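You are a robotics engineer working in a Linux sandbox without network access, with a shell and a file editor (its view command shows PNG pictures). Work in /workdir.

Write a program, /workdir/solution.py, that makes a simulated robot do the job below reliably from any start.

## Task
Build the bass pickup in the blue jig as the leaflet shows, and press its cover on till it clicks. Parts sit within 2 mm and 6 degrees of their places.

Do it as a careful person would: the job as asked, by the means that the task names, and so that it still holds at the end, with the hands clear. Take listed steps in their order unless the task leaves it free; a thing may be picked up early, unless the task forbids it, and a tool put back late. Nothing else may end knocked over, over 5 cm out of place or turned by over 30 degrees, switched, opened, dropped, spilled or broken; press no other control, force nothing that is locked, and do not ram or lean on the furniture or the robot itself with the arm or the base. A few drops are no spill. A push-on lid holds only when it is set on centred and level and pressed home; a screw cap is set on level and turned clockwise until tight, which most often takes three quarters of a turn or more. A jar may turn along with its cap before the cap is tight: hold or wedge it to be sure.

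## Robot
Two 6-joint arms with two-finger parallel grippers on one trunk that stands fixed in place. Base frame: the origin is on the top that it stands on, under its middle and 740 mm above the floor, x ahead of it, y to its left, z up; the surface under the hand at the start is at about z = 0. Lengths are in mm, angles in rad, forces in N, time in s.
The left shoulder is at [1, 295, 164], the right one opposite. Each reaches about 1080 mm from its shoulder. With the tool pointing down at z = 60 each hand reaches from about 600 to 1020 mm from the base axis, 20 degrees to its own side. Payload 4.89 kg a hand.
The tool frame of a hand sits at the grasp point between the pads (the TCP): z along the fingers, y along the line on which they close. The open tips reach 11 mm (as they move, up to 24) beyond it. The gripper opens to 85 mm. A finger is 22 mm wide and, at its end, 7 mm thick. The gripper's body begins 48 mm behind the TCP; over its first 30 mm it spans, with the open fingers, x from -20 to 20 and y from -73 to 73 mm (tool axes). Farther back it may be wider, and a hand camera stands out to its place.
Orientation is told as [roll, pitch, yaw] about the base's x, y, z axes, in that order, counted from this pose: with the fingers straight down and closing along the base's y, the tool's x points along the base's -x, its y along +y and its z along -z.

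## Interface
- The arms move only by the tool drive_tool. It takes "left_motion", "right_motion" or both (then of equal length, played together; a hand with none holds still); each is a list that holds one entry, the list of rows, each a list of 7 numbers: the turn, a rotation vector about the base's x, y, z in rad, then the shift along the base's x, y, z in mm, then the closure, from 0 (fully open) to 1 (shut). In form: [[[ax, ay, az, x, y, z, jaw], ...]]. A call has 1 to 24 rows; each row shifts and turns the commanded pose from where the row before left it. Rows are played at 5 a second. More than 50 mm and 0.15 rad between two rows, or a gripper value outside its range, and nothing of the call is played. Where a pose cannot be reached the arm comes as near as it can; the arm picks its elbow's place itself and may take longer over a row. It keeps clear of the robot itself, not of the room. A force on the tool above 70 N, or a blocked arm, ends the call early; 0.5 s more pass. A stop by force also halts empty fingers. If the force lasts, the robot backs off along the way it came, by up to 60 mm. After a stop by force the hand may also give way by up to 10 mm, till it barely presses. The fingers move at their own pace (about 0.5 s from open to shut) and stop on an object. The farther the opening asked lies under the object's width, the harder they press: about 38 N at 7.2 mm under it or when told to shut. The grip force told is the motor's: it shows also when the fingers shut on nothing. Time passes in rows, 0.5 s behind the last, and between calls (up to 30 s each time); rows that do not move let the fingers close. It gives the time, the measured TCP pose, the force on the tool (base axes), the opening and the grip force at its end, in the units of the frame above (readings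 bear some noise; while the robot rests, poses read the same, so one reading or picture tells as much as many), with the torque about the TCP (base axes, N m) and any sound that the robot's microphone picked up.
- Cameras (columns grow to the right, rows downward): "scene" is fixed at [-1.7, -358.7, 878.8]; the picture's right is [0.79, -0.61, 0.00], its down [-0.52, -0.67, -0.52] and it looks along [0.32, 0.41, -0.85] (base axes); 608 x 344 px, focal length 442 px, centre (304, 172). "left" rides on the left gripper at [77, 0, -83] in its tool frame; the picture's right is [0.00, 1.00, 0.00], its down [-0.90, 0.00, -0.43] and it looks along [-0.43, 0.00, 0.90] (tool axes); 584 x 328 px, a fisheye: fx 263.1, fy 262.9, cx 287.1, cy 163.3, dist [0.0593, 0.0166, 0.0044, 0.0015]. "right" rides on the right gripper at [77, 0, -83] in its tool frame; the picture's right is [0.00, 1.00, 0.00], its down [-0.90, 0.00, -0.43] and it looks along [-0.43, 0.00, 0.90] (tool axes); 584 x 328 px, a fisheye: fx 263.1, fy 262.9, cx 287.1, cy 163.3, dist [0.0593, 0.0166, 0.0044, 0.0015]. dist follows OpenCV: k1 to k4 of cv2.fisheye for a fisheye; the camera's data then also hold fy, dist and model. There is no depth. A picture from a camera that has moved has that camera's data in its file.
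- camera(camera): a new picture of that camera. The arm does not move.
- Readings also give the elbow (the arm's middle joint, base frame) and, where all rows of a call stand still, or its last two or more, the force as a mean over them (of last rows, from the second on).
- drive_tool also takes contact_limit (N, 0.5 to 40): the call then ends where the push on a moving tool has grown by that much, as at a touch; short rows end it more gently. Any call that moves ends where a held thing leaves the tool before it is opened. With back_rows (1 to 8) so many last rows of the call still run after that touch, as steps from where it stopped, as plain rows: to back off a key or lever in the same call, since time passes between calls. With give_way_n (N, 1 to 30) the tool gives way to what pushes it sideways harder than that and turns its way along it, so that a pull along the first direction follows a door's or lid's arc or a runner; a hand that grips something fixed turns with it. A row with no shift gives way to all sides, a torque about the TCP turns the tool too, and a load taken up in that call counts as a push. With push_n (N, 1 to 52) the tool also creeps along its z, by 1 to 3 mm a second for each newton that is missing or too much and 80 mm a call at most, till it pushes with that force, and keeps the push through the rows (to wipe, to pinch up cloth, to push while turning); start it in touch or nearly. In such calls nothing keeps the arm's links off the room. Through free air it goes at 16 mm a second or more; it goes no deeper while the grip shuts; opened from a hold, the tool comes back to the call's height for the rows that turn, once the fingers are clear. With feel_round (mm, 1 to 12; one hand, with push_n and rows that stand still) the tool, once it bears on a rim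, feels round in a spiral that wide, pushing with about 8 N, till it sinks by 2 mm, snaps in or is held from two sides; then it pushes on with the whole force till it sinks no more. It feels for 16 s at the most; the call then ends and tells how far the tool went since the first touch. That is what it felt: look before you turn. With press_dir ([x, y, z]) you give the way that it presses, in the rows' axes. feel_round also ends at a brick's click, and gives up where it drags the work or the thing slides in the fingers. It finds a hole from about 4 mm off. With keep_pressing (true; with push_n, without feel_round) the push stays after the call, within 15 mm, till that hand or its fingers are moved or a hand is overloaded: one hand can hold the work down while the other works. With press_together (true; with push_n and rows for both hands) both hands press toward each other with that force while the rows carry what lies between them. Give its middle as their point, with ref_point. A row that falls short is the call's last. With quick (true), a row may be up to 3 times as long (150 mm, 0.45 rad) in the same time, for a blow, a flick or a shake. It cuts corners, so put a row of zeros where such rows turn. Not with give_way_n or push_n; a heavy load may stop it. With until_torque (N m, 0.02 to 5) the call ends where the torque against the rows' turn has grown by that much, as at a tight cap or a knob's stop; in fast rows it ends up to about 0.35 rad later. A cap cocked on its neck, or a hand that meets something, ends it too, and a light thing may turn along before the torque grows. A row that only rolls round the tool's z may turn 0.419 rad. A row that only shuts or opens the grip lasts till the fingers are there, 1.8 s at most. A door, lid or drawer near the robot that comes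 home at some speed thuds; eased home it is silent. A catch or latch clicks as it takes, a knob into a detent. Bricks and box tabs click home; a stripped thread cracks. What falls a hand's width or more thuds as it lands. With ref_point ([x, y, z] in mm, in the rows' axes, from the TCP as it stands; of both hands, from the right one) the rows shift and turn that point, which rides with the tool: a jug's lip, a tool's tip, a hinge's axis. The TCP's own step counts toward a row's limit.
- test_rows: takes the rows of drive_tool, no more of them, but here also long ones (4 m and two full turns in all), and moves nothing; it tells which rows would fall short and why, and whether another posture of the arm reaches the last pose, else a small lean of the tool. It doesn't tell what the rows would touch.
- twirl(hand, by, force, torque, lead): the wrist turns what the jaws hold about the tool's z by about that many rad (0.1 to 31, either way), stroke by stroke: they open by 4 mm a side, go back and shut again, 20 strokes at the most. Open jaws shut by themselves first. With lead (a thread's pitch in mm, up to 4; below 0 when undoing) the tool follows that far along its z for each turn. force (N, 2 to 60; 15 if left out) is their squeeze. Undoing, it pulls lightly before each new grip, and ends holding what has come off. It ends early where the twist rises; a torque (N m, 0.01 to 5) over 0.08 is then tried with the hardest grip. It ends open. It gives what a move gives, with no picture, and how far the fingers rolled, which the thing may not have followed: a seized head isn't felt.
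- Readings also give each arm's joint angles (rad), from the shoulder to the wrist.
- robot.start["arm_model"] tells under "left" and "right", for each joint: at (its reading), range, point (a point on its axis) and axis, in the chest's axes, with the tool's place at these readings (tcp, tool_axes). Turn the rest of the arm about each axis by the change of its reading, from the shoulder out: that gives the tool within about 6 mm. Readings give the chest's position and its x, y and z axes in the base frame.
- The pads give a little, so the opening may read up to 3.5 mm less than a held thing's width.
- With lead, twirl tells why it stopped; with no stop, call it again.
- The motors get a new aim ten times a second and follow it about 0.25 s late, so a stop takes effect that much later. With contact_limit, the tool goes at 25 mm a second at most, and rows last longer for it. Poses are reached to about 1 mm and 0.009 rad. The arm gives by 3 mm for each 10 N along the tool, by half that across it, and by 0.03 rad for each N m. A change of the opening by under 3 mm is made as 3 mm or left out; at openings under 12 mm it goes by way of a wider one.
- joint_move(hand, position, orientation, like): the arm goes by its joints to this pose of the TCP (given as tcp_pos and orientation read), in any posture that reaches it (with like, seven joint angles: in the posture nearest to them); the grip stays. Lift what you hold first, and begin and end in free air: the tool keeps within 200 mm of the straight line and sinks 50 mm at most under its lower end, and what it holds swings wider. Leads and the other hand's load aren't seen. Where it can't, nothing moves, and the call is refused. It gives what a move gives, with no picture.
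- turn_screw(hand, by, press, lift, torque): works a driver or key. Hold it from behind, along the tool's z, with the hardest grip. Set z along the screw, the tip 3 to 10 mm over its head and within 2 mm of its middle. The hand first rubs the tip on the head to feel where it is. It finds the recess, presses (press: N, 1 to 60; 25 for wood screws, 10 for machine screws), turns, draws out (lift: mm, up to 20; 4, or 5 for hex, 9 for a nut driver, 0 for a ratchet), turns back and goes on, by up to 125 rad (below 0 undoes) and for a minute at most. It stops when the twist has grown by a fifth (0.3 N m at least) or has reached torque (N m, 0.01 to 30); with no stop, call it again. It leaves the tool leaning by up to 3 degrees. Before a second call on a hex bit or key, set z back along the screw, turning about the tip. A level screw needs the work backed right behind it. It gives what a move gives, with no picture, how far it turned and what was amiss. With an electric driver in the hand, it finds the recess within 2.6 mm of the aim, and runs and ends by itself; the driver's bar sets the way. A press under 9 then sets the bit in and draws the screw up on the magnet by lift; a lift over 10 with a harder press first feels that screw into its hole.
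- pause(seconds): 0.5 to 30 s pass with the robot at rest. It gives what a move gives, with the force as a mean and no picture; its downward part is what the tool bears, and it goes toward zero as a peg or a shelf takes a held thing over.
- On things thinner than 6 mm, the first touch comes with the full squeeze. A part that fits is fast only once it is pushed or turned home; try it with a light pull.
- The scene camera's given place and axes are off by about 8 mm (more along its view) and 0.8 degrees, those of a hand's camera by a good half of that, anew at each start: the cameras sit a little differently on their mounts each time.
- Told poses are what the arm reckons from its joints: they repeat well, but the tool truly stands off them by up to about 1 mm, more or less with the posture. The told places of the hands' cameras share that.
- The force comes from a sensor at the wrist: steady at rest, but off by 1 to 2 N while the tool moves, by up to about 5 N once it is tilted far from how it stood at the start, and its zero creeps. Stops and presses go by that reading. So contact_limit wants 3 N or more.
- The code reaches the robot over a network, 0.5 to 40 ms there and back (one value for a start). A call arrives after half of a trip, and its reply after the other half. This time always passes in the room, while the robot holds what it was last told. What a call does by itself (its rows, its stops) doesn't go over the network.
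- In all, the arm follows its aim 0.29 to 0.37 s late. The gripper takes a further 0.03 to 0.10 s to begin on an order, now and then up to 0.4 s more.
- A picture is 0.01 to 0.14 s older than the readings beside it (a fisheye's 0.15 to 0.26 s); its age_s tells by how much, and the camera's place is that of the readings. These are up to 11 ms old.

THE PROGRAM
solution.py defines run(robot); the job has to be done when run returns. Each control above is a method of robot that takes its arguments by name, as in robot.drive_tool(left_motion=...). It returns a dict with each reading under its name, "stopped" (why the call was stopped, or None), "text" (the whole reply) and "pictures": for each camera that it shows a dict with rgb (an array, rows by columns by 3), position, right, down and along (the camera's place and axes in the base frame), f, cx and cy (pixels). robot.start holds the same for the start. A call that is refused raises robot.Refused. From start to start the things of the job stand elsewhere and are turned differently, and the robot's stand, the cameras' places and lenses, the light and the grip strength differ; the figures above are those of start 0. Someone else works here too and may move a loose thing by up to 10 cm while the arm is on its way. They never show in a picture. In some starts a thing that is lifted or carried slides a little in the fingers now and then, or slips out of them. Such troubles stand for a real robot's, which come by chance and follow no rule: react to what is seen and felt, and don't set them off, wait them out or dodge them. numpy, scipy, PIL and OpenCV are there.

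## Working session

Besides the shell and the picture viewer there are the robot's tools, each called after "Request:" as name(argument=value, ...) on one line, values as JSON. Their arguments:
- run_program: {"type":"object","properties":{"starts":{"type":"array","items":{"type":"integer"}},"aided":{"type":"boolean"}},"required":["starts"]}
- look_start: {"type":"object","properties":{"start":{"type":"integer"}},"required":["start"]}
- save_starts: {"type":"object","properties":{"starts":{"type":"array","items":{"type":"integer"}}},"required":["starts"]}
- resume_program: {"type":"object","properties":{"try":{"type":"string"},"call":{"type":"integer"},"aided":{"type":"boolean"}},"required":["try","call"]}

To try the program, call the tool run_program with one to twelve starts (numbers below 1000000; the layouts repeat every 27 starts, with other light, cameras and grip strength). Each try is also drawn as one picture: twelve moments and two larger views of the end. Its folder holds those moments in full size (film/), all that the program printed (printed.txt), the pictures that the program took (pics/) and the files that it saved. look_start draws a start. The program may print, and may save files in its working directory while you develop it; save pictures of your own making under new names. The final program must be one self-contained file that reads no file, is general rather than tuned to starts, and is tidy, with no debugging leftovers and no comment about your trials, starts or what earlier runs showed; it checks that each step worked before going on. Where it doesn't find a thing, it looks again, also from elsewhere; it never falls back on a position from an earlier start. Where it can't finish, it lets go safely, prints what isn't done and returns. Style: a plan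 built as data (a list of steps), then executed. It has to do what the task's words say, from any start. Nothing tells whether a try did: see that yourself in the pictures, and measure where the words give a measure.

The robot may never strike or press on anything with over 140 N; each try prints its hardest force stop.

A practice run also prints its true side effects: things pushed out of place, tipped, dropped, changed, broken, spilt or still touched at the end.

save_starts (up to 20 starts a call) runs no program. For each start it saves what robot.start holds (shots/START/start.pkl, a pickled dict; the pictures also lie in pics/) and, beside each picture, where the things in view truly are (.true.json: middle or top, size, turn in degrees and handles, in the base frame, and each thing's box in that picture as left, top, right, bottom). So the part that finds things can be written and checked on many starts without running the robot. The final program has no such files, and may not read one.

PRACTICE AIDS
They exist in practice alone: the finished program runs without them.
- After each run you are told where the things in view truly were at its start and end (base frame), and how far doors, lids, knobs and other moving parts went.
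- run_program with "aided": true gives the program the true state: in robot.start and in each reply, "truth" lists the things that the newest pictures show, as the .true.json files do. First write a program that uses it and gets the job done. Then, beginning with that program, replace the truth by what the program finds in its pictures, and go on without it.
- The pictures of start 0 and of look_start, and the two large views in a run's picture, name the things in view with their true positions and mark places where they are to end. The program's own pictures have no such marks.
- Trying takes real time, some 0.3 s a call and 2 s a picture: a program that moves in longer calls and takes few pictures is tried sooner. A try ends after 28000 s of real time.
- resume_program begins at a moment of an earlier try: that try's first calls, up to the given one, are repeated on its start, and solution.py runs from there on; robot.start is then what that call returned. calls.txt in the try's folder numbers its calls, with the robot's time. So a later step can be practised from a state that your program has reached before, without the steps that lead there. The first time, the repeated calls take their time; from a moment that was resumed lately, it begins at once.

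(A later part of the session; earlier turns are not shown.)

```bash
cd /workdir && cat src/4_finding.py
```

```text
# ---------------------------------------------------------------- finding things in pictures

# How far a thing may be from a guess, along and about its own axes.
LYING_LEVEL = (2.5, 2.5, 0.3, 0.003, 0.003, 0.04)
LYING_ASKEW = (3, 3, 3, 0.12, 0.08, 0.05)
LYING_TUMBLED = (3, 3, 3, 0.2, 0.12, 0.05)
LAST=[]


def views_of(thing, views, others=(), most=4):
    """The pictures that show a thing best."""
    def worth(view):
        return len(visible_edges(thing, view, others)[0]) / norm(view.eye - thing.position) ** 2
    ranked = sorted(((worth(view), k) for k, view in enumerate(views)), reverse=True)
    return [views[k] for value, k in ranked[:most] if value > 0.15 * ranked[0][0]]


def colour_of(thing, view, others):
    points = apply(thing.frame, thing.shape.face)
    points = points[view.shows(points, [other for other in others if other is not thing])]
    return np.median(view.sample(view.project(points)[None])[0], 0) if len(points) > 3 else None


def has_its_colour(thing, views, others=()):
    """Whether a thing's top has the right colour in any picture; glare may spoil it in some."""
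    for colour in (colour_of(thing, view, others) for view in views):
        if colour is not None:
            red, green, blue = np.log(colour + 10)
            grey = abs(red - blue) < 0.2
            if {PLATE: green - blue > 0.5 and red - green < 0.48 * (green - blue),
                    SPACER: grey and colour[1] > 120, COVER: colour[1] < 100}.get(thing.shape.kind, grey):
                return True
    return False


def has_room(thing, others):
    """Whether a thing neither sticks in the bench nor in anything large."""
    points = apply(thing.frame, skin(thing.shape.boxes, 6))
    return min(points[:, 2].min(), gaps(points, [other for other in others if other.shape is not POLE]).min()) > -3


def pin_down(thing, views, others):
    """Fit a thing to pictures as lying level, or askew where they clearly show it so."""
    home_in(thing, views, LYING_LEVEL, others, tries=250)
    fit([thing], views, LYING_LEVEL, others)
    level = agreement([thing], views, others)
    if level < 0.85:
        askew = Thing(thing.shape, thing.frame)
        home_in(askew, views, LYING_ASKEW, others, rounds=5)
        fit([askew], views, LYING_ASKEW, others)
        if agreement([askew], views, others) > level + 0.12:
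            thing.frame = askew.frame


def find_parts(shape, views, others, count, feet):
    """Up to so many more things of a shape that lie more or less level in the pictures, at one of
    several heights; the first of these is the likeliest."""
    guesses = [(merit, Thing(shape, place), view) for view in views
               for merit, place in match_outline(shape, view, Chart(view.middle()[:2], (190, 190), 1.5), feet[0])]
    found, tried = [], []
    for _, thing, view in sorted(guesses, key=lambda guess: -guess[0]):
        known = [*others, *found]
        if len(found) == count or len(tried) > count + 8:
            break
        taken = tried + [other.position for other in known if other.shape is shape or feet[0] < JIG.high[2] / 2]
        if any(norm(thing.position[:2] - place[:2]) < 8 for place in taken) or not has_its_colour(thing, [view], known):
            continue
        tried.append(thing.position)
        near = views_of(thing, views, known)
        way = (view.eye - thing.position) / (view.eye[2] - thing.position[2] - shape.face[0, 2])
        frames = np.array([frame(*way * (foot - feet[0])) @ thing.frame for foot in feet])
        thing.frame = frames[support(thing, frames, near, known, 2.0).argmax()]
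        pin_down(thing, near, known)
        if (tilt_of(thing.frame) < 0.45 and has_room(thing, others)
                and agreement([thing], near, known) > 0.6 and has_its_colour(thing, near, known)):
            found.append(thing)
    return found


def find_tumbled(shape, views, grounds, things):
    """A list of one flat part that leans or stands on its side, or of none. Only those edges count
    that nothing known accounts for."""
    views = [view.without(grounds, things) for view in views]
    guesses = [(merit, place, view.eye) for view in views
               for merit, place in match_outline(shape, view, Chart(view.middle()[:2], (190, 190), 1.5), 12.0)]
    middle, top = frame(z=shape.face[0, 2] / 2), shape.face[0, 2] / 2 + 12
    steps = nudge(np.random.default_rng(0).normal(size=(500, 6)) * [4, 3, 0, 0, 0, 0.04])
    found, tried = [], []
    for _, place, eye in sorted(guesses, key=lambda guess: -guess[0]):
        if len(tried) == 5 or any(norm(place[:3, 3] - other) < 8 for other in tried):
            continue
        tried.append(place[:3, 3])
        places = place @ middle @ steps
        places[:, :3, 3] += np.linspace(-12, 45, len(steps))[:, None] * (eye - place[:3, 3]) / (eye[2] - top)
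        near, starts = views_of(Thing(shape, place), views, things), []
        for roll, pitch in itertools.product(np.arange(-3, 5) * np.pi / 8, (0, -0.25, 0.25)):
            frames = places @ frame(roll=roll, pitch=pitch) @ inv(middle)
            merits = support(Thing(TUMBLED[shape], frames[len(frames) // 2]), frames, near, [], 2.0, most=60)
            starts.append((merits.max(), Thing(TUMBLED[shape], frames[merits.argmax()])))
        for _, thing in sorted(starts, key=lambda start: -start[0])[:4]:
            home_in(thing, near, LYING_TUMBLED, things, rounds=6)
            fit([thing], near, LYING_TUMBLED, things)
            if has_room(thing, things):
                found.append((agreement([thing], near, things), thing))
    LAST[:] = sorted(found, key=lambda item: -item[0])
    return [thing for merit, thing in sorted(found, key=lambda item: -item[0])[:1] if merit > 0.5]


def in_rack_hole(trays, points, radius):
    return (norm(apply(inv(trays.frame), points)[:, None, :2] - RACK_HOLES, axis=2) < radius).any(1)


def ground(grounds, points):
    """The height of what lies under points: the bench or one of the grounds. The first of these is
    the trays, whose rack has holes."""
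    height = np.zeros(len(points))
    for thing in grounds:
        local, boxes = apply(inv(thing.frame), points)[:, None, :2], thing.shape.boxes
        over = ((local > boxes[:, 0, :2]) & (local < boxes[:, 1, :2])).all(2)
        height = np.maximum(height, (over * (boxes[:, 1, 2] + thing.position[2])).max(1))
    return np.where(in_rack_hole(grounds[0], points, POLE_RADIUS + 1) & (height < RACK_TOP + 1), TRAY_TOP, height)


def resting(grounds, things, places, attitudes):
    """The frames of pole pieces at level places and in attitudes (tilt and its bearing), let down
    to the ground. Those that would stick in something or topple over are left out."""
    turns = Rotation.from_euler("yz", attitudes).as_matrix()
    frames = np.tile(np.eye(4), (len(places), len(turns), 1, 1))
    frames[..., :3, :3], frames[..., :2, 3] = turns, places[:, None]
    frames = frames.reshape(-1, 4, 4)
    half, radius = POLE_LONG / 2, POLE_RADIUS
    upright, flat = frames[:, 2, 2] > 0.9999, frames[:, 2, 2] < 0.01
    foot = np.c_[radius * ~upright, np.zeros(len(frames)), -half * ~flat]
    foot = frames[:, :3, 3] + np.einsum("nij,nj->ni", frames[:, :3, :3], foot)
    frames[:, 2, 3] = ground(grounds, foot) - foot[:, 2]
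    outline = np.vstack([ring(0, 0, z, radius, 6, (-0.52, 5.76))[:, :3] for z in (-half, 0, half)]
                        + [[(radius, 0, z) for z in np.linspace(-half, half, 9)], [(0, 0, -half)]])
    points = apply(frames, outline)
    gap = gaps(points.reshape(-1, 3), [grounds[0], *things], 3.0).reshape(points.shape[:2])
    gap = np.minimum(gap, points[..., 2])
    across = ((points - frames[:, None, :3, 3])[..., :2] * (foot - frames[:, :3, 3])[:, None, :2]).sum(2) <= 0
    propped = upright | flat | ((gap < 1) & across & (points[..., 2] > points[..., 2].min(1)[:, None] + 3)).any(1)
    racked = in_rack_hole(grounds[0], apply(frames, [(0, 0, -half)])[:, 0], 2.5) & (frames[:, 2, 2] > 0.9)
    return frames[((gap.min(1) > -1) & propped) | racked]


def pole_merit(frames, views, things, blur):
    """How well pole pieces at many frames would lie on the pictures' edges, from -1 to 1. Their top
    rim, lower rim and flanks count, and for those that lie, the streaks of the mirrored room."""
    half = POLE_LONG / 2
    streaks = [line((x, y, -half), (x, y, half), 6, 3) for x, y, *_ in ring(0, 0, 0, POLE_RADIUS, 8, (-1.2, 1.2))]
    edges = np.vstack([POLE.edges] + streaks)
    rims, flanks = edges[:, 5] == 0, (edges[:, 5] != 0) & (edges[:, 0] == 0)
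    kinds = np.array([rims & (edges[:, 2] > 0), rims & (edges[:, 2] < 0), flanks, ~rims & ~flanks])
    upright, lying = np.array([(0.55, 0.13, 0.32, 0), (0.28, 0.22, 0.28, 0.22)]) @ (kinds / kinds.sum(1, keepdims=True))
    shares = lying + (upright - lying) * frames[:, 2, 2:3] ** 2
    total, weights = np.zeros(len(frames)), np.zeros(len(frames))
    for view in views:
        away = norm(frames[:, :3, 3] - view.eye, axis=1)
        weight = (150 / away) ** 2 * (away < 340) * view.shows(frames[:, :3, 3], things)
        for batch in np.array_split(np.flatnonzero(weight), np.count_nonzero(weight) // 3000 + 1):
            if len(batch):
                _, pixels, normals = trace(view, facing(POLE, frames[batch], view.eye), edges)
                total[batch] += weight[batch] * (edge_support(view, pixels, normals, blur) * shares[batch]).sum(1)
        weights += weight
    return total / (weights + 0.25)


def busy_places(views, grounds, things, chart):
    """For each place of a chart, how much the pictures show edges that run more than one way."""
    points = chart.points(0)
    points[..., 2] = np.maximum(ground(grounds, points.reshape(-1, 3)).reshape(points.shape[:2]) + 4, 11)
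    total, weights = 0, 0.15
    for view in views:
        edges = view.edge_map(0)
        busy = cv2.GaussianBlur(norm(edges, axis=2), (0, 0), 5) - norm(view.edge_map(5), axis=2)
        away = norm(points - view.eye, axis=2)
        weight = (150 / away) ** 2 * (away < 340) * view.shows(points.reshape(-1, 3), things).reshape(away.shape)
        total, weights = total + weight * np.sqrt(view.sample(view.project(points), busy).clip(0)), weights + weight
    return total / weights


def attitude_of(place):
    return tilt_of(place), np.arctan2(place[1, 2], place[0, 2])


def pin_down_pole(place, views, grounds, things):
    """The best frame for a pole piece near a guess, and its merit."""
    for size in (1, 0.35):
        tilt, bearing = attitude_of(place)
        steps = size * np.linspace(-1, 1, 5)
        tilts = [tilt] if tilt < 0.05 or tilt > 1.55 else np.clip(tilt + 0.16 * steps, 0.2, 1.35)
        attitudes = list(itertools.product(tilts, [0] if tilt < 0.05 else bearing + 0.2 * steps))
        places = Chart(place[:2, 3], (1.5 * size, 1.5 * size), 0.5 * size).points(0)[..., :2].reshape(-1, 2)
        frames = np.vstack([[place], resting(grounds, things, places, attitudes)])
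        merits = pole_merit(frames, views, things, 0.8)
        place = frames[merits.argmax()]
    return merits.max(), place


def find_poles(views, grounds, things, chart, count):
    """Up to so many pole pieces within a chart, however they stand, lean or lie, with their merits."""
    views = [view.without(grounds, things) for view in views]
    busy = ndimage.grey_closing(busy_places(views, grounds, things, chart), int(18 / chart.cell))
    places = chart.points(0)[busy >= max(0.35, np.sort(busy.ravel())[-min(1500, busy.size)])][:, :2]
    attitudes = [(tilt, turn * np.pi * k / number) for k in range(18) for tilt, turn, number in (
        (0, 0, 1), (0.33, 2, 8), (0.6, 2, 12), (0.87, 2, 16), (1.14, 2, 16), (np.pi / 2, 1, 12)) if k < number]
    if not len(places):
        return []
    frames = np.vstack([resting(grounds, things, some, attitudes) for some in np.array_split(places, len(places) // 100 + 1)])
    merits = pole_merit(frames, views, things, 1.2)
    found = []
    while len(frames) and merits.max() > 0.11 and len(found) < count + 6:
        near = norm(frames[:, :3, 3] - frames[merits.argmax(), :3, 3], axis=1) < 9.5
        kinds = np.digitize(frames[:, 2, 2], [0.01, 0.9999])
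        fits = [pin_down_pole(frames[np.where(near & (kinds == kind), merits, -1).argmax()], views, grounds, things)
                for kind in set(kinds[near])]
        merit, place = max(fits, key=lambda item: item[0] - 0.04 * (0.01 < item[1][2, 2] < 0.9999))
        found.append((merit, Thing(POLE, place)))
        rest = ~near & (norm(frames[:, :3, 3] - place[:3, 3], axis=1) > 9.5)
        frames, merits = frames[rest], merits[rest]
    return sorted(found, key=lambda item: -item[0])


def find_cloth(views, bench):
    """The room that the red cloth may take, as far as no picture shows it empty."""
    cell = 12.0
    chart, heights = Chart(bench.position[:2], (360, 660), cell), np.arange(cell / 2, 175, cell)
    points = np.stack([chart.points(z) for z in heights], 2)
    red, clear = np.zeros(points.shape[:3]), np.zeros(points.shape[:3], bool)
    for view in views:
        mask = ndimage.binary_opening(view.redness(), np.ones((5, 5)))
        mask = ndimage.binary_fill_holes(ndimage.binary_closing(np.pad(mask, 20, "edge"), iterations=8))[20:-20, 20:-20]
        seen = view.shows(points.reshape(-1, 3)).reshape(red.shape)
        pixels = view.project(points).reshape(len(chart.xs), -1, 2)
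        hit = view.sample(pixels, mask.astype(np.float32)).reshape(red.shape) > 0.5
        red, clear = red + (seen & hit), clear | (seen & ~hit)
    labels, count = ndimage.label(np.logical_and.accumulate((red >= 2) & ~clear, 2))
    if not count:
        return []
    body = labels == np.bincount(labels.ravel())[1:].argmax() + 1
    boxes = [box(chart.xs[i] + np.array([-cell, cell]) / 2, chart.ys[np.flatnonzero(body[i, :, k])[[0, -1]]],
                 (0, heights[k] + cell))
             for i in range(len(chart.xs)) for k in range(0, len(heights), 2) if body[i, :, k].any()]
    return [Thing(Shape("cloth", boxes), np.eye(4))] if boxes else []


def lettering(jig, side, views, others):
    """How much white lettering one long side of the jig shows; None if no picture shows that side."""
    points = apply(jig.frame, skin([box(50, (50.3 * side,) * 2, (6, 14))], 0.7))
    def frontal(view):
        toward = view.eye - points.mean(0)
        return side * toward @ jig.frame[:3, 1] / norm(toward) ** 2 * view.shows(points[::9], others).mean() ** 3
    view = max(views, key=frontal)
    if frontal(view) < 1 / 900:
        return None
    red = view.sample(view.project(points[view.shows(points, others)])[None])[0, :, 0]
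    return np.log((np.percentile(red, 90) + 10) / (np.percentile(red, 20) + 10))
```

```bash
cd /workdir && sed -n 20,130p src/2_vision.py
```

```text
class View:
    """A picture with its lens, its place and the hand that shows in it."""

    def __init__(self, picture, arm=None, opening=85.0):
        self.rgb = np.asarray(picture["rgb"], np.float32)
        self.focal = np.array([picture["f"], picture.get("fy", picture["f"])])
        self.centre = np.array([picture["cx"], picture["cy"]])
        self.bend = np.array(picture["dist"]) if picture.get("model") == "fisheye" else None
        self.told, self.arm, self.fingers = camera_frame(picture), arm, []
        self.slack = np.eye(4)
        self.edge_maps, self.outlines_only = {}, False
        if arm is not None:
            self.rgb = np.minimum(self.rgb / arm.tint, 255 / arm.tint.max())
            self.hand = self.told @ inv(arm.camera)
            grown = np.array(finger_boxes(opening)) + np.array([-1.0, 1.0])[:, None] * [1.2, 0.3, 1.2]
            self.fingers = [Thing(Shape("fingers", grown), self.hand)]

    @property
    def frame(self):
        return self.told if self.arm is None else self.told @ self.arm.mount @ self.slack

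    @property
    def eye(self):
        return self.frame[:3, 3]

    def middle(self):
        """The point of the bench in the middle of the part of the picture that no finger hides."""
        way = self.frame[:3, :3] @ [0, -0.15, 1]
        return self.eye - way * self.eye[2] / min(way[2], -0.5)

    def project(self, points):
        place = self.frame
        local = (points - place[:3, 3]) @ place[:3, :3]
        aside = np.hypot(local[..., 0], local[..., 1]) + 1e-9
        angle = np.arctan2(aside, local[..., 2])
        if self.bend is None:
            radius = np.tan(np.minimum(angle, 1.4))
        else:
            radius = angle * (1 + angle ** 2 * np.polyval(self.bend[::-1], angle ** 2))
        return local[..., :2] * (radius / aside)[..., None] * self.focal + self.centre

    def inside(self, pixels, border=4):
        size = np.array(self.rgb.shape[1::-1])
        within = ((pixels > border) & (pixels < size - 1 - border)).all(-1)
        return within if self.bend is None else within & (norm(pixels - self.centre, axis=-1) < 300)

    def shows(self, points, things=()):
        return self.inside(self.project(points)) & ~hidden(points, self.eye, [*things, *self.fingers])

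    def sample(self, pixels, image=None, how=cv2.INTER_LINEAR):
        """The picture's values at a table of pixels."""
        return cv2.remap(self.rgb if image is None else image, pixels.astype(np.float32), None, how,
                         borderMode=cv2.BORDER_REPLICATE)

    def edge_map(self, blur):
        if blur not in self.edge_maps:
            self.edge_maps[blur] = cv2.GaussianBlur(self.edge_map(0), (0, 0), blur) if blur else edge_map(self.rgb)
        return self.edge_maps[blur]

    def colours(self):
        """The logarithms of the red, the green and the blue."""
        return np.moveaxis(np.log(cv2.GaussianBlur(self.rgb, (0, 0), 1) + 8), 2, 0)

    def redness(self):
        red, green, blue = self.colours()
        return (red - green > 0.36) & (green - blue < 0.35 * (red - green))

    def blueness(self):
        """The same picture in black and white: white where it is blue."""
        red, _, blue = self.colours()
        result = copy.copy(self)
        result.rgb = np.dstack([np.interp(blue - red, [0.08, 0.2], [0, 255]).astype(np.float32)] * 3)
        result.edge_maps, result.outlines_only = {}, True
        return result

    def without(self, grounds, things):
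        """The same picture, blind to the cloth, to things and to the known edges and empty holes of
        what they lie on."""
        blind = cv2.morphologyEx(self.redness().astype(np.uint8), cv2.MORPH_OPEN, np.ones((5, 5)))
        for thing in [*things, *self.fingers]:
            for solid in thing.shape.boxes if thing not in grounds else ():
                pixels = self.project(apply(thing.frame, skin([solid], 15)))
                cv2.fillConvexPoly(blind, cv2.convexHull(pixels.round().astype(np.int32)), 1)
        known = np.zeros(blind.shape + (2,), np.float32)
        for ground in grounds:
            for hole in ground.shape.holes:
                _, pixels, normals = trace(self, ground.frame, ring(*hole, POLE_RADIUS + 0.15, 16))
                clear = edge_support(self, pixels + np.array([-1, 0, 1])[:, None, None] * normals, normals, 0).max(0)
                if ndimage.uniform_filter1d(clear, 4, mode="wrap").min() > 0.5:
                    cv2.fillConvexPoly(blind, cv2.convexHull(pixels.round().astype(np.int32)), 1)
            _, pixels, normals = trace(self, ground.frame, visible_edges(ground, self, grounds[1:])[0])
            for pixel, normal in zip(pixels, normals):
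                ends = [tuple(int(16 * v) for v in pixel + 4 * side * normal[::-1] * [-1, 1]) for side in SIDES]
                cv2.line(known, *ends, (normal[0] ** 2 - normal[1] ** 2, 2 * normal[0] * normal[1]), 3, shift=4)
        edges = self.edge_map(0) * (1 - cv2.dilate(blind, np.ones((5, 5))))[..., None]
        result = copy.copy(self)
        result.edge_maps = {0: edges * ((unit(edges) * known).sum(2, keepdims=True) < 0.7)}
        return result


def edge_map(rgb):
    """For each pixel an edge's doubled direction, of length 1 for a clear edge and 0 for none."""
    image = cv2.GaussianBlur(np.log(rgb + 25), (0, 0), 0.8)
    across, down = (cv2.Sobel(image, -1, dx, 1 - dx, scale=1 / 8) for dx in (1, 0))
    doubled = np.dstack([(across ** 2 - down ** 2).sum(2), 2 * (across * down).sum(2)])
    return doubled / (norm(doubled, axis=2, keepdims=True) + 0.035 ** 2)


def facing(shape, frames, eye):
    """The frames of a round shape turned about its axis, and end for end, to face the eye."""
```

```bash
cd /workdir && cat src/5_grips.py src/6_scout.py
```

```text
# ---------------------------------------------------------------- choosing grips

# `direct` tells whether a part so held may go straight to its seat.
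Grasp = namedtuple("Grasp", "cost hand width opening direct")
HOVER = 45.0            # how far short of a thing the hand stops to look at it
GRIP_DEPTHS = {PLATE: (5.0, 4.0, 3.3), SPACER: (4.5,), MAGNET: (4.0,), COIL: (5.0,), COVER: (11.0, 7.0)}
HALF_TURNS = (np.eye(4), frame(yaw=np.pi))
POLE_REACH = tip_reach(2 * POLE_RADIUS)
STEEPEST = 1.1          # how far the hand leans to take a lying pole piece by its end


def flat_grasps(thing):
    """Sets of ways to take a flat part across its width. It is held near its top, so that the
    fingers leave room for its neighbours in the jig. Where they cannot get under the baseplate's
    thin edge, they take it by the two pins at one of its ends."""
    shape = thing.shape
    holds = [(2 * rank + abs(aside) / 5, aside, depth, width_of(shape))
             for rank, depth in enumerate(GRIP_DEPTHS[shape]) for aside in (0, -6, 6, -12, 12, -20, 20)]
    if shape is PLATE:
        holds += [(6, (PIN_X - inward) * end, -4.0, 2 * (ROW_Y + PIN_RADIUS)) for end in SIDES for inward in (2, -3)]
    for (cost, aside, depth, width), turn in itertools.product(holds, HALF_TURNS):
        hand = thing.frame @ frame(x=aside, z=shape.face[0, 2] - depth + tip_reach(width)) @ turn
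        yield [Grasp(cost + (play < 8), hand, width, width + play, True) for play in (12, 6.5)]


def foot_room(x, z, slant):
    """How high the finger tips would stay over the bench if they stood a pole piece on it, whose
    middle lies at x and z from theirs. Nil at a slant at which the rest of the hand would not."""
    return (POLE_LONG / 2 - 11 * abs(np.sin(slant)) - x * np.sin(slant) - z * np.cos(slant)) * (-1.1 < slant < 0.62)


def pole_grasps(pole):
    """Sets of ways to take a pole piece, one for each attitude of the hand. Best is a grip from above
    on an upright one; next, one by which it can be stood up; last, one by which to lay it elsewhere:
    across it or by both its ends."""
    tilt, bearing = attitude_of(pole.frame)
    upright = tilt < 0.05
    x, z = (ticks.ravel() for ticks in np.meshgrid(np.arange(-16, 16.1), np.arange(-8, 4, 0.5)))
    along = np.linspace(-POLE_LONG / 2, POLE_LONG / 2, 77)
    if upright:
        attitudes = itertools.product(np.arange(16) * np.pi / 8, (0, -0.2, 0.2, 0.45, 0.7))
    else:
        attitudes = itertools.product((bearing, bearing + np.pi), np.arange(-0.6, STEEPEST + 0.05, 0.1))
    for yaw, pitch in attitudes:
        slant = wrap(tilt * np.cos(yaw - bearing) - pitch, np.pi)
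        on_pad = (abs(x[:, None] + along * np.sin(slant)) < 10) & (z[:, None] + along * np.cos(slant) > 1)
        contact, foot = POLE_LONG * on_pad.mean(1), foot_room(x, z, slant)
        direct = upright & (abs(slant) < 0.25) & (foot > 10.5)
        costs = np.select([contact < 3, direct, foot > 2, contact > 6],
                          [np.inf, 6 * abs(slant) + abs(contact - 4.2) + 0.2 * abs(x) + 0.3 * (14 - foot).clip(0),
                           10 + 3 * abs(slant) + (6 - contact).clip(0) + (5 - foot).clip(0) + 0.1 * abs(x),
                           26 + 4 * abs(pitch) + 0.3 * (14 - contact).clip(0) + 0.1 * abs(x)], np.inf)
        attitude = frame(*pole.position, pitch=pitch, yaw=yaw)
        yield [Grasp(costs[k] + (play < 8), attitude @ nudge([-x[k], 0, POLE_REACH - z[k], 0, 0, 0]),
                     2 * POLE_RADIUS, 2 * POLE_RADIUS + play, direct[k])
               for k in np.argsort(costs)[:30 if upright else 250] if costs[k] < np.inf for play in (11, 6.5)]
    for side, pitch in itertools.product(SIDES if tilt > 1.5 else (), (0, -0.25, 0.25, 0.5, 0.75)):
        attitude = frame(*pole.position, pitch=pitch, yaw=bearing + side * np.pi / 2)
        yield [Grasp(34 + 4 * abs(pitch) + 0.3 * abs(aside) + high + (play < 8),
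                     attitude @ frame(x=aside, z=POLE_REACH + high - 3), POLE_LONG, POLE_LONG + play, False)
               for aside in (0, -4, 4, -8, 8) for high in (0, 1, 2) for play in (11, 6.5)]


def backed(pose, by):
    """A hand's pose drawn back along its fingers."""
    return np.r_[spot(frame(*pose), (0, 0, by)), pose[3:]]


def roomy_grasps(thing, others):
    """Of each set of ways to take a thing, the best for which the hand has room."""
    found = []
    near, close = ([other for other in others if gaps(thing.position[None], [other], far)[0] < far] for far in (330, 90))
    for grasps in filter(None, pole_grasps(thing) if thing.shape is POLE else flat_grasps(thing)):
        tips = [apply(grasp.hand, swept_tips(grasp.width, grasp.opening)) for grasp in grasps]
        rooms = np.minimum.reduceat(gaps(np.vstack(tips), close, 8.0), np.cumsum([0, *map(len, tips[:-1])]))
        roomy = [grasp._replace(cost=grasp.cost + 6 / (1 + max(room, 0)))
                 for grasp, room in zip(grasps, rooms) if room > 0.4]
        for grasp in sorted(roomy, key=lambda grasp: grasp.cost)[:4]:
            points = hand_skin(grasp.opening)
            points = points[points[:, 2] > 9 - POLE_REACH]
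            if gaps(apply(grasp.hand, np.vstack([points, points + [0, 0, HOVER / 2]])), near, 8.0).min() > 1:
                found.append(grasp)
                break
    return found
# ---------------------------------------------------------------- looking round

# Where to look, in the bench's frame: x, y, the camera's distance, the hand's yaw and pitch.
TOUR = [(-70, 205, 200, 0, 0.25), (60, 215, 230, 0, 0), (40, 220, 230, -1.57, 0.1),
        (40, -120, 210, -1.57, 0.25), (-110, -130, 200, -1.57, 0.25), (-150, -190, 200, 0, 0.25),
        (-210, -320, 220, 0, 0.5), (-130, -310, 200, 0, 0.25), (-120, -270, 210, 1.57, 0.25),
        (40, -250, 230, 1.57, 0.25), (10, -280, 230, 0, 0.1), (70, -190, 220, 0, 0)]
SWEEP = [(-190, 40, 0), (-80, 60, 1.57), (50, 60, 0), (50, 180, 1.57), (-70, 190, 0), (-190, 170, 1.57),
         (-190, 310, 0), (-70, 310, 1.57), (60, 310, 0), (60, 430, 1.57), (-70, 430, 0), (-190, 430, 1.57)]
ROUND_THE_JIG = [(190, 0, 0), (190, -0.9, 0.5), (170, -1.9, 0.1), (190, -2.6, 0.4), (190, 0.9, 0.5), (170, 1.9, 0.1)]
STOCK = {COVER: 1, PLATE: 1, SPACER: 2, COIL: 2, MAGNET: 2, POLE: 10}

# How far a thing may be from where it was, along and about its own axes.
ON_THE_BENCH = (2.0, 2.0, 0.5, 0.002, 0.002, 0.02)
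IN_ITS_PLAY = np.array([0.6, 0.6, 1e-4, 1e-6, 1e-6, 0.007])


class Scout:
    """Takes the pictures and keeps track of where the jig and the parts are."""

    def __init__(self, robot):
        self.rig = Rig(robot)
        self.arm = self.rig.arms["right"]
        self.built = {}
        self.mishaps = []       # places at which a part could not be taken

    def look(self):
        return self.rig.look(self.arm)

    def look_at(self, point, distance, yaw=None, pitch=0.25):
        """A list of one picture of a point, or of none if the hand cannot get there."""
        yaw = self.arm.aim[5] if yaw is None else yaw
        return [self.look()] if self.rig.face(self.arm, point, distance, yaw, pitch) else []

    def screens(self, *but):
        """What may hide something from a camera."""
        things = self.rig.loose + self.rig.body + [self.rig.leaflet]
        return [thing for thing in things if thing not in but and thing.shape.name != "cloth"]

    def stock(self, shape):
        """The things of a shape that are known to lie about."""
        return [thing for thing in self.rig.loose if thing.shape is shape and thing not in self.built.values()]

    def missing(self, shape):
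        return STOCK[shape] - sum(thing.shape is shape for thing in self.rig.loose)

    def find_bench(self):
        rig, pictures = self.rig, self.rig.robot.start["pictures"]
        views = [View(pictures["scene"])] + [View(pictures[name], arm) for name, arm in rig.arms.items()]
        for name in ("left", "right"):
            rig.park(rig.arms[name])
        place = find_trays(views)
        if place is None:
            views = [View(rig.robot.camera(camera="scene")["pictures"]["scene"])]
            place = find_trays(views + [rig.look(arm) for arm in rig.arms.values()])
        if place is None:
            raise Trouble("the trays are nowhere to be seen")
        rig.set_bench(place)

    def find_jig(self):
        """The jig's frame, give or take half a turn, and the pictures in which it was found."""
        bench, views = self.rig.bench.frame, []
        chart = Chart(spot(bench, (-60, 0, 0))[:2], (260, 300), 3)
        screens = [self.rig.leaflet, *self.rig.body]
        for x, y in ((-20, 0), (-70, 120), (-70, -120), (-150, 0), (40, 120), (40, -120)):
            for view in self.look_at(spot(bench, (x, y, 0)), 300, 0.0):
                view.fingers += [copy.copy(self.arm.held)] if self.arm.held else []
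                views.append(view)
                place = find_blue_jig(views, chart, screens)
                if place is not None:
                    return place, views
        raise Trouble("the jig is nowhere to be seen")

    def calibrate_camera(self):
        """Calibrate the camera of the arm in use on the jig. Tells the pictures taken for that."""
        arm, jig = self.arm, self.built["jig"]
        views = [view for distance, yaw, pitch in ROUND_THE_JIG
                 for view in self.look_at(spot(jig.frame, (0, 0, 25)), distance, yaw, pitch)]
        target, others = Thing(JIG, levelled(jig.frame)), self.screens(jig)
        calibrate(arm, [view.blueness() for view in views], [target], others, (24, 20, 16, 12, 8, 6, 5, 5))
        calibrate(arm, views, [target], others, (4, 3, 2.5, 2, 1.5, 1.25))
        if agreement([target], views, others) < 0.7:
            raise Trouble(f"the {arm.name} camera could not be calibrated")
        shift(list(self.built.values()), target.frame)
        arm.calibrated = True
        return views

    def use(self, arm):
        self.arm = arm
        if not arm.calibrated:
            self.calibrate_camera()

    def tour(self):
        return [view for x, y, distance, yaw, pitch in TOUR
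                for view in self.look_at(spot(self.rig.bench.frame, (x, y, TRAY_TOP)), distance, yaw, pitch)]

    def grounds(self, point):
        """What a pole piece at a point may lie on."""
        on_jig = gaps(np.array([point]), [self.built["jig"]], 60.0)[0] < 35
        return [self.rig.bench] + [thing for thing in self.built.values() if on_jig and thing.shape is not POLE]

    def inspect(self, pole, views=()):
        """Take a close look at a pole piece from two sides. Tells whether it is one."""
        others = self.screens(pole)
        pole.views = views_of(pole, views, others, 2) + [
            view for yaw in (0, 1.57) for view in self.look_at(pole.position, 150, yaw_of(self.rig.bench.frame) + yaw, -0.1)]
        found = find_poles(pole.views, self.grounds(pole.position), others, Chart(pole.position[:2], (12, 12), 1.5), 1)
        if not found or found[0][0] < 0.17:
            return False
        pole.frame = found[0][1].frame
        return True

    def take_stock(self, shape, views, chart, on_jig=False):
        """Add the things of a shape that the pictures show and that are not known yet."""
        if shape is POLE:
            grounds = self.grounds(self.built["jig"].position) if on_jig else [self.rig.bench]
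            for merit, pole in find_poles(views, grounds, self.screens(), chart, self.missing(POLE)):
                doubts = sum(norm(pole.position - place) < 7 for place in self.mishaps)
                sure = merit > 0.3 and tilt_of(pole.frame) < 0.05 and len(views) >= len(TOUR) / 2 and not doubts
                if self.missing(POLE) > 0 and doubts < 3 and (sure or self.inspect(pole, views)):
                    self.rig.loose.append(pole)
            return
        low = [TRAY_TOP, 0.0, BLOCK_TOP] if shape in (COIL, COVER) else [BLOCK_TOP, TRAY_TOP, 0.0]
        for feet in ([foot + np.array([0, -4, 4]) for foot in (34, 45, 23)] if on_jig else [low, [3, 0, 6, 20]]):
            if self.missing(shape):
                self.rig.loose += find_parts(shape, views, self.screens(), self.missing(shape), feet)

    def face_the_label(self, views):
        """Turn the jig's frame so that its lettered side is toward -y, as in the leaflet."""
        jig = self.built["jig"]
        for side in (None, *SIDES):
            if side:
                views = views + self.look_at(spot(jig.frame, (0, 50 * side, 10)), 180,
                                             yaw_of(jig.frame) - side * np.pi / 2, -0.3)
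            front, back = (lettering(jig, side, views, self.screens(jig)) for side in SIDES)
            if front is not None or back is not None:
                if (0.22 if front is None else front) < (0.22 if back is None else back):
                    jig.frame = jig.frame @ HALF_TURNS[1]
                return

    def survey(self):
        """Find the bench and the jig, calibrate the camera on them, and find the parts."""
        rig = self.rig
        self.find_bench()
        jig = self.built["jig"] = Thing(JIG, self.find_jig()[0])
        rig.loose.append(jig)
        of_jig, views = self.calibrate_camera(), self.tour()
        place = find_trays(of_jig + views)
        trays = Thing(TRAYS, rig.bench.frame if place is None else place)
        home_in(trays, views, (4, 4, 0, 0, 0, 0.015), [jig], tries=300)
        calibrate(self.arm, of_jig + views, [jig, trays], [], (3, 2.5, 2, 1.5, 1.25))
        rig.set_bench(trays.frame)
        rig.loose += find_cloth(views, trays)
        self.face_the_label(of_jig + views)
        for shape in STOCK:
            self.take_stock(shape, views, Chart(spot(trays.frame, (-50, -220, 0))[:2], (240, 190), 2))

    def search(self, shape, point):
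        """Look for the missing things of a shape at a point, round it, and at last all over the bench."""
        views, (x0, y0, _) = [], point
        on_jig = len(self.grounds([x0, y0, 0])) > 1
        for reach, stops in ((50, [(-30, 0, 0), (20, 35, 1.57), (20, -35, -1.57)]),
                             (170, [(90, 0, 0), (0, -90, -1.57), (-90, 0, 0), (0, 90, 1.57)])):
            views += [view for x, y, yaw in stops for view in self.look_at([x0 + x, y0 + y, 8 + 22 * on_jig], 190, yaw)]
            for high in {on_jig, False}:
                if self.missing(shape):
                    self.take_stock(shape, views, Chart((x0, y0), (reach, reach), 2), high)
            if not self.missing(shape):
                return
        for side in sorted(SIDES, key=lambda side: -side * (y0 - self.rig.bench.position[1])):
            views = [view for x, y, yaw in SWEEP
                     for view in self.look_at(spot(self.rig.bench.frame, (x, y * side, 0)), 230, yaw * side)]
            self.take_stock(shape, views, Chart(spot(self.rig.bench.frame, (-50, 240 * side, 0))[:2], (290, 300), 2))
            if not self.missing(shape):
                return

    def confirm(self, thing):
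        """Whether a thing still lies where it did; its frame is fitted to a new picture."""
        others, before, view = self.screens(thing), thing.frame, self.look()
        if thing.shape is POLE:
            grounds = self.grounds(thing.position)
            blind = [each.without(grounds, others) for each in (view, *thing.views)]
            if pin_down_pole(before, blind[:1], grounds, others)[0] < 0.12:
                return False
            thing.frame = pin_down_pole(before, blind, grounds, others)[1]
            return True
        home_in(thing, [view], (1.2, 1.2, 0.2, 0, 0, 0.02), others, tries=200)
        fit([thing], [view], (2, 2, 0.3, 0.004, 0.004, 0.03), others, expected=before)
        return agreement([thing], [view], others) > 0.6

    def refit(self, view, play):
        """Fit the jig and what is built in it to a picture: all as one, then the parts within a
        share of their play. Tells whether the jig still stands there."""
        jig, *parts = self.built.values()
        others, before = self.screens(), jig.frame
        fit([jig, *parts], [view], ON_THE_BENCH, others, expected=levelled(before))
        if agreement([jig, *parts], [view], others) < 0.4:
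            shift([jig, *parts], before)
            return False
        if parts and play:
            fit(parts, [view], play * IN_ITS_PLAY, others)
        return True

    def follow_jig(self):
        """Find the jig again after it has been moved."""
        built, (place, views) = list(self.built.values()), self.find_jig()
        shift(built, place @ HALF_TURNS[int(place[:3, 0] @ built[0].frame[:3, 0] < 0)])
        fit(built, views, ON_THE_BENCH, self.screens(self.arm.held), (4, 3, 2, 1.5))
```

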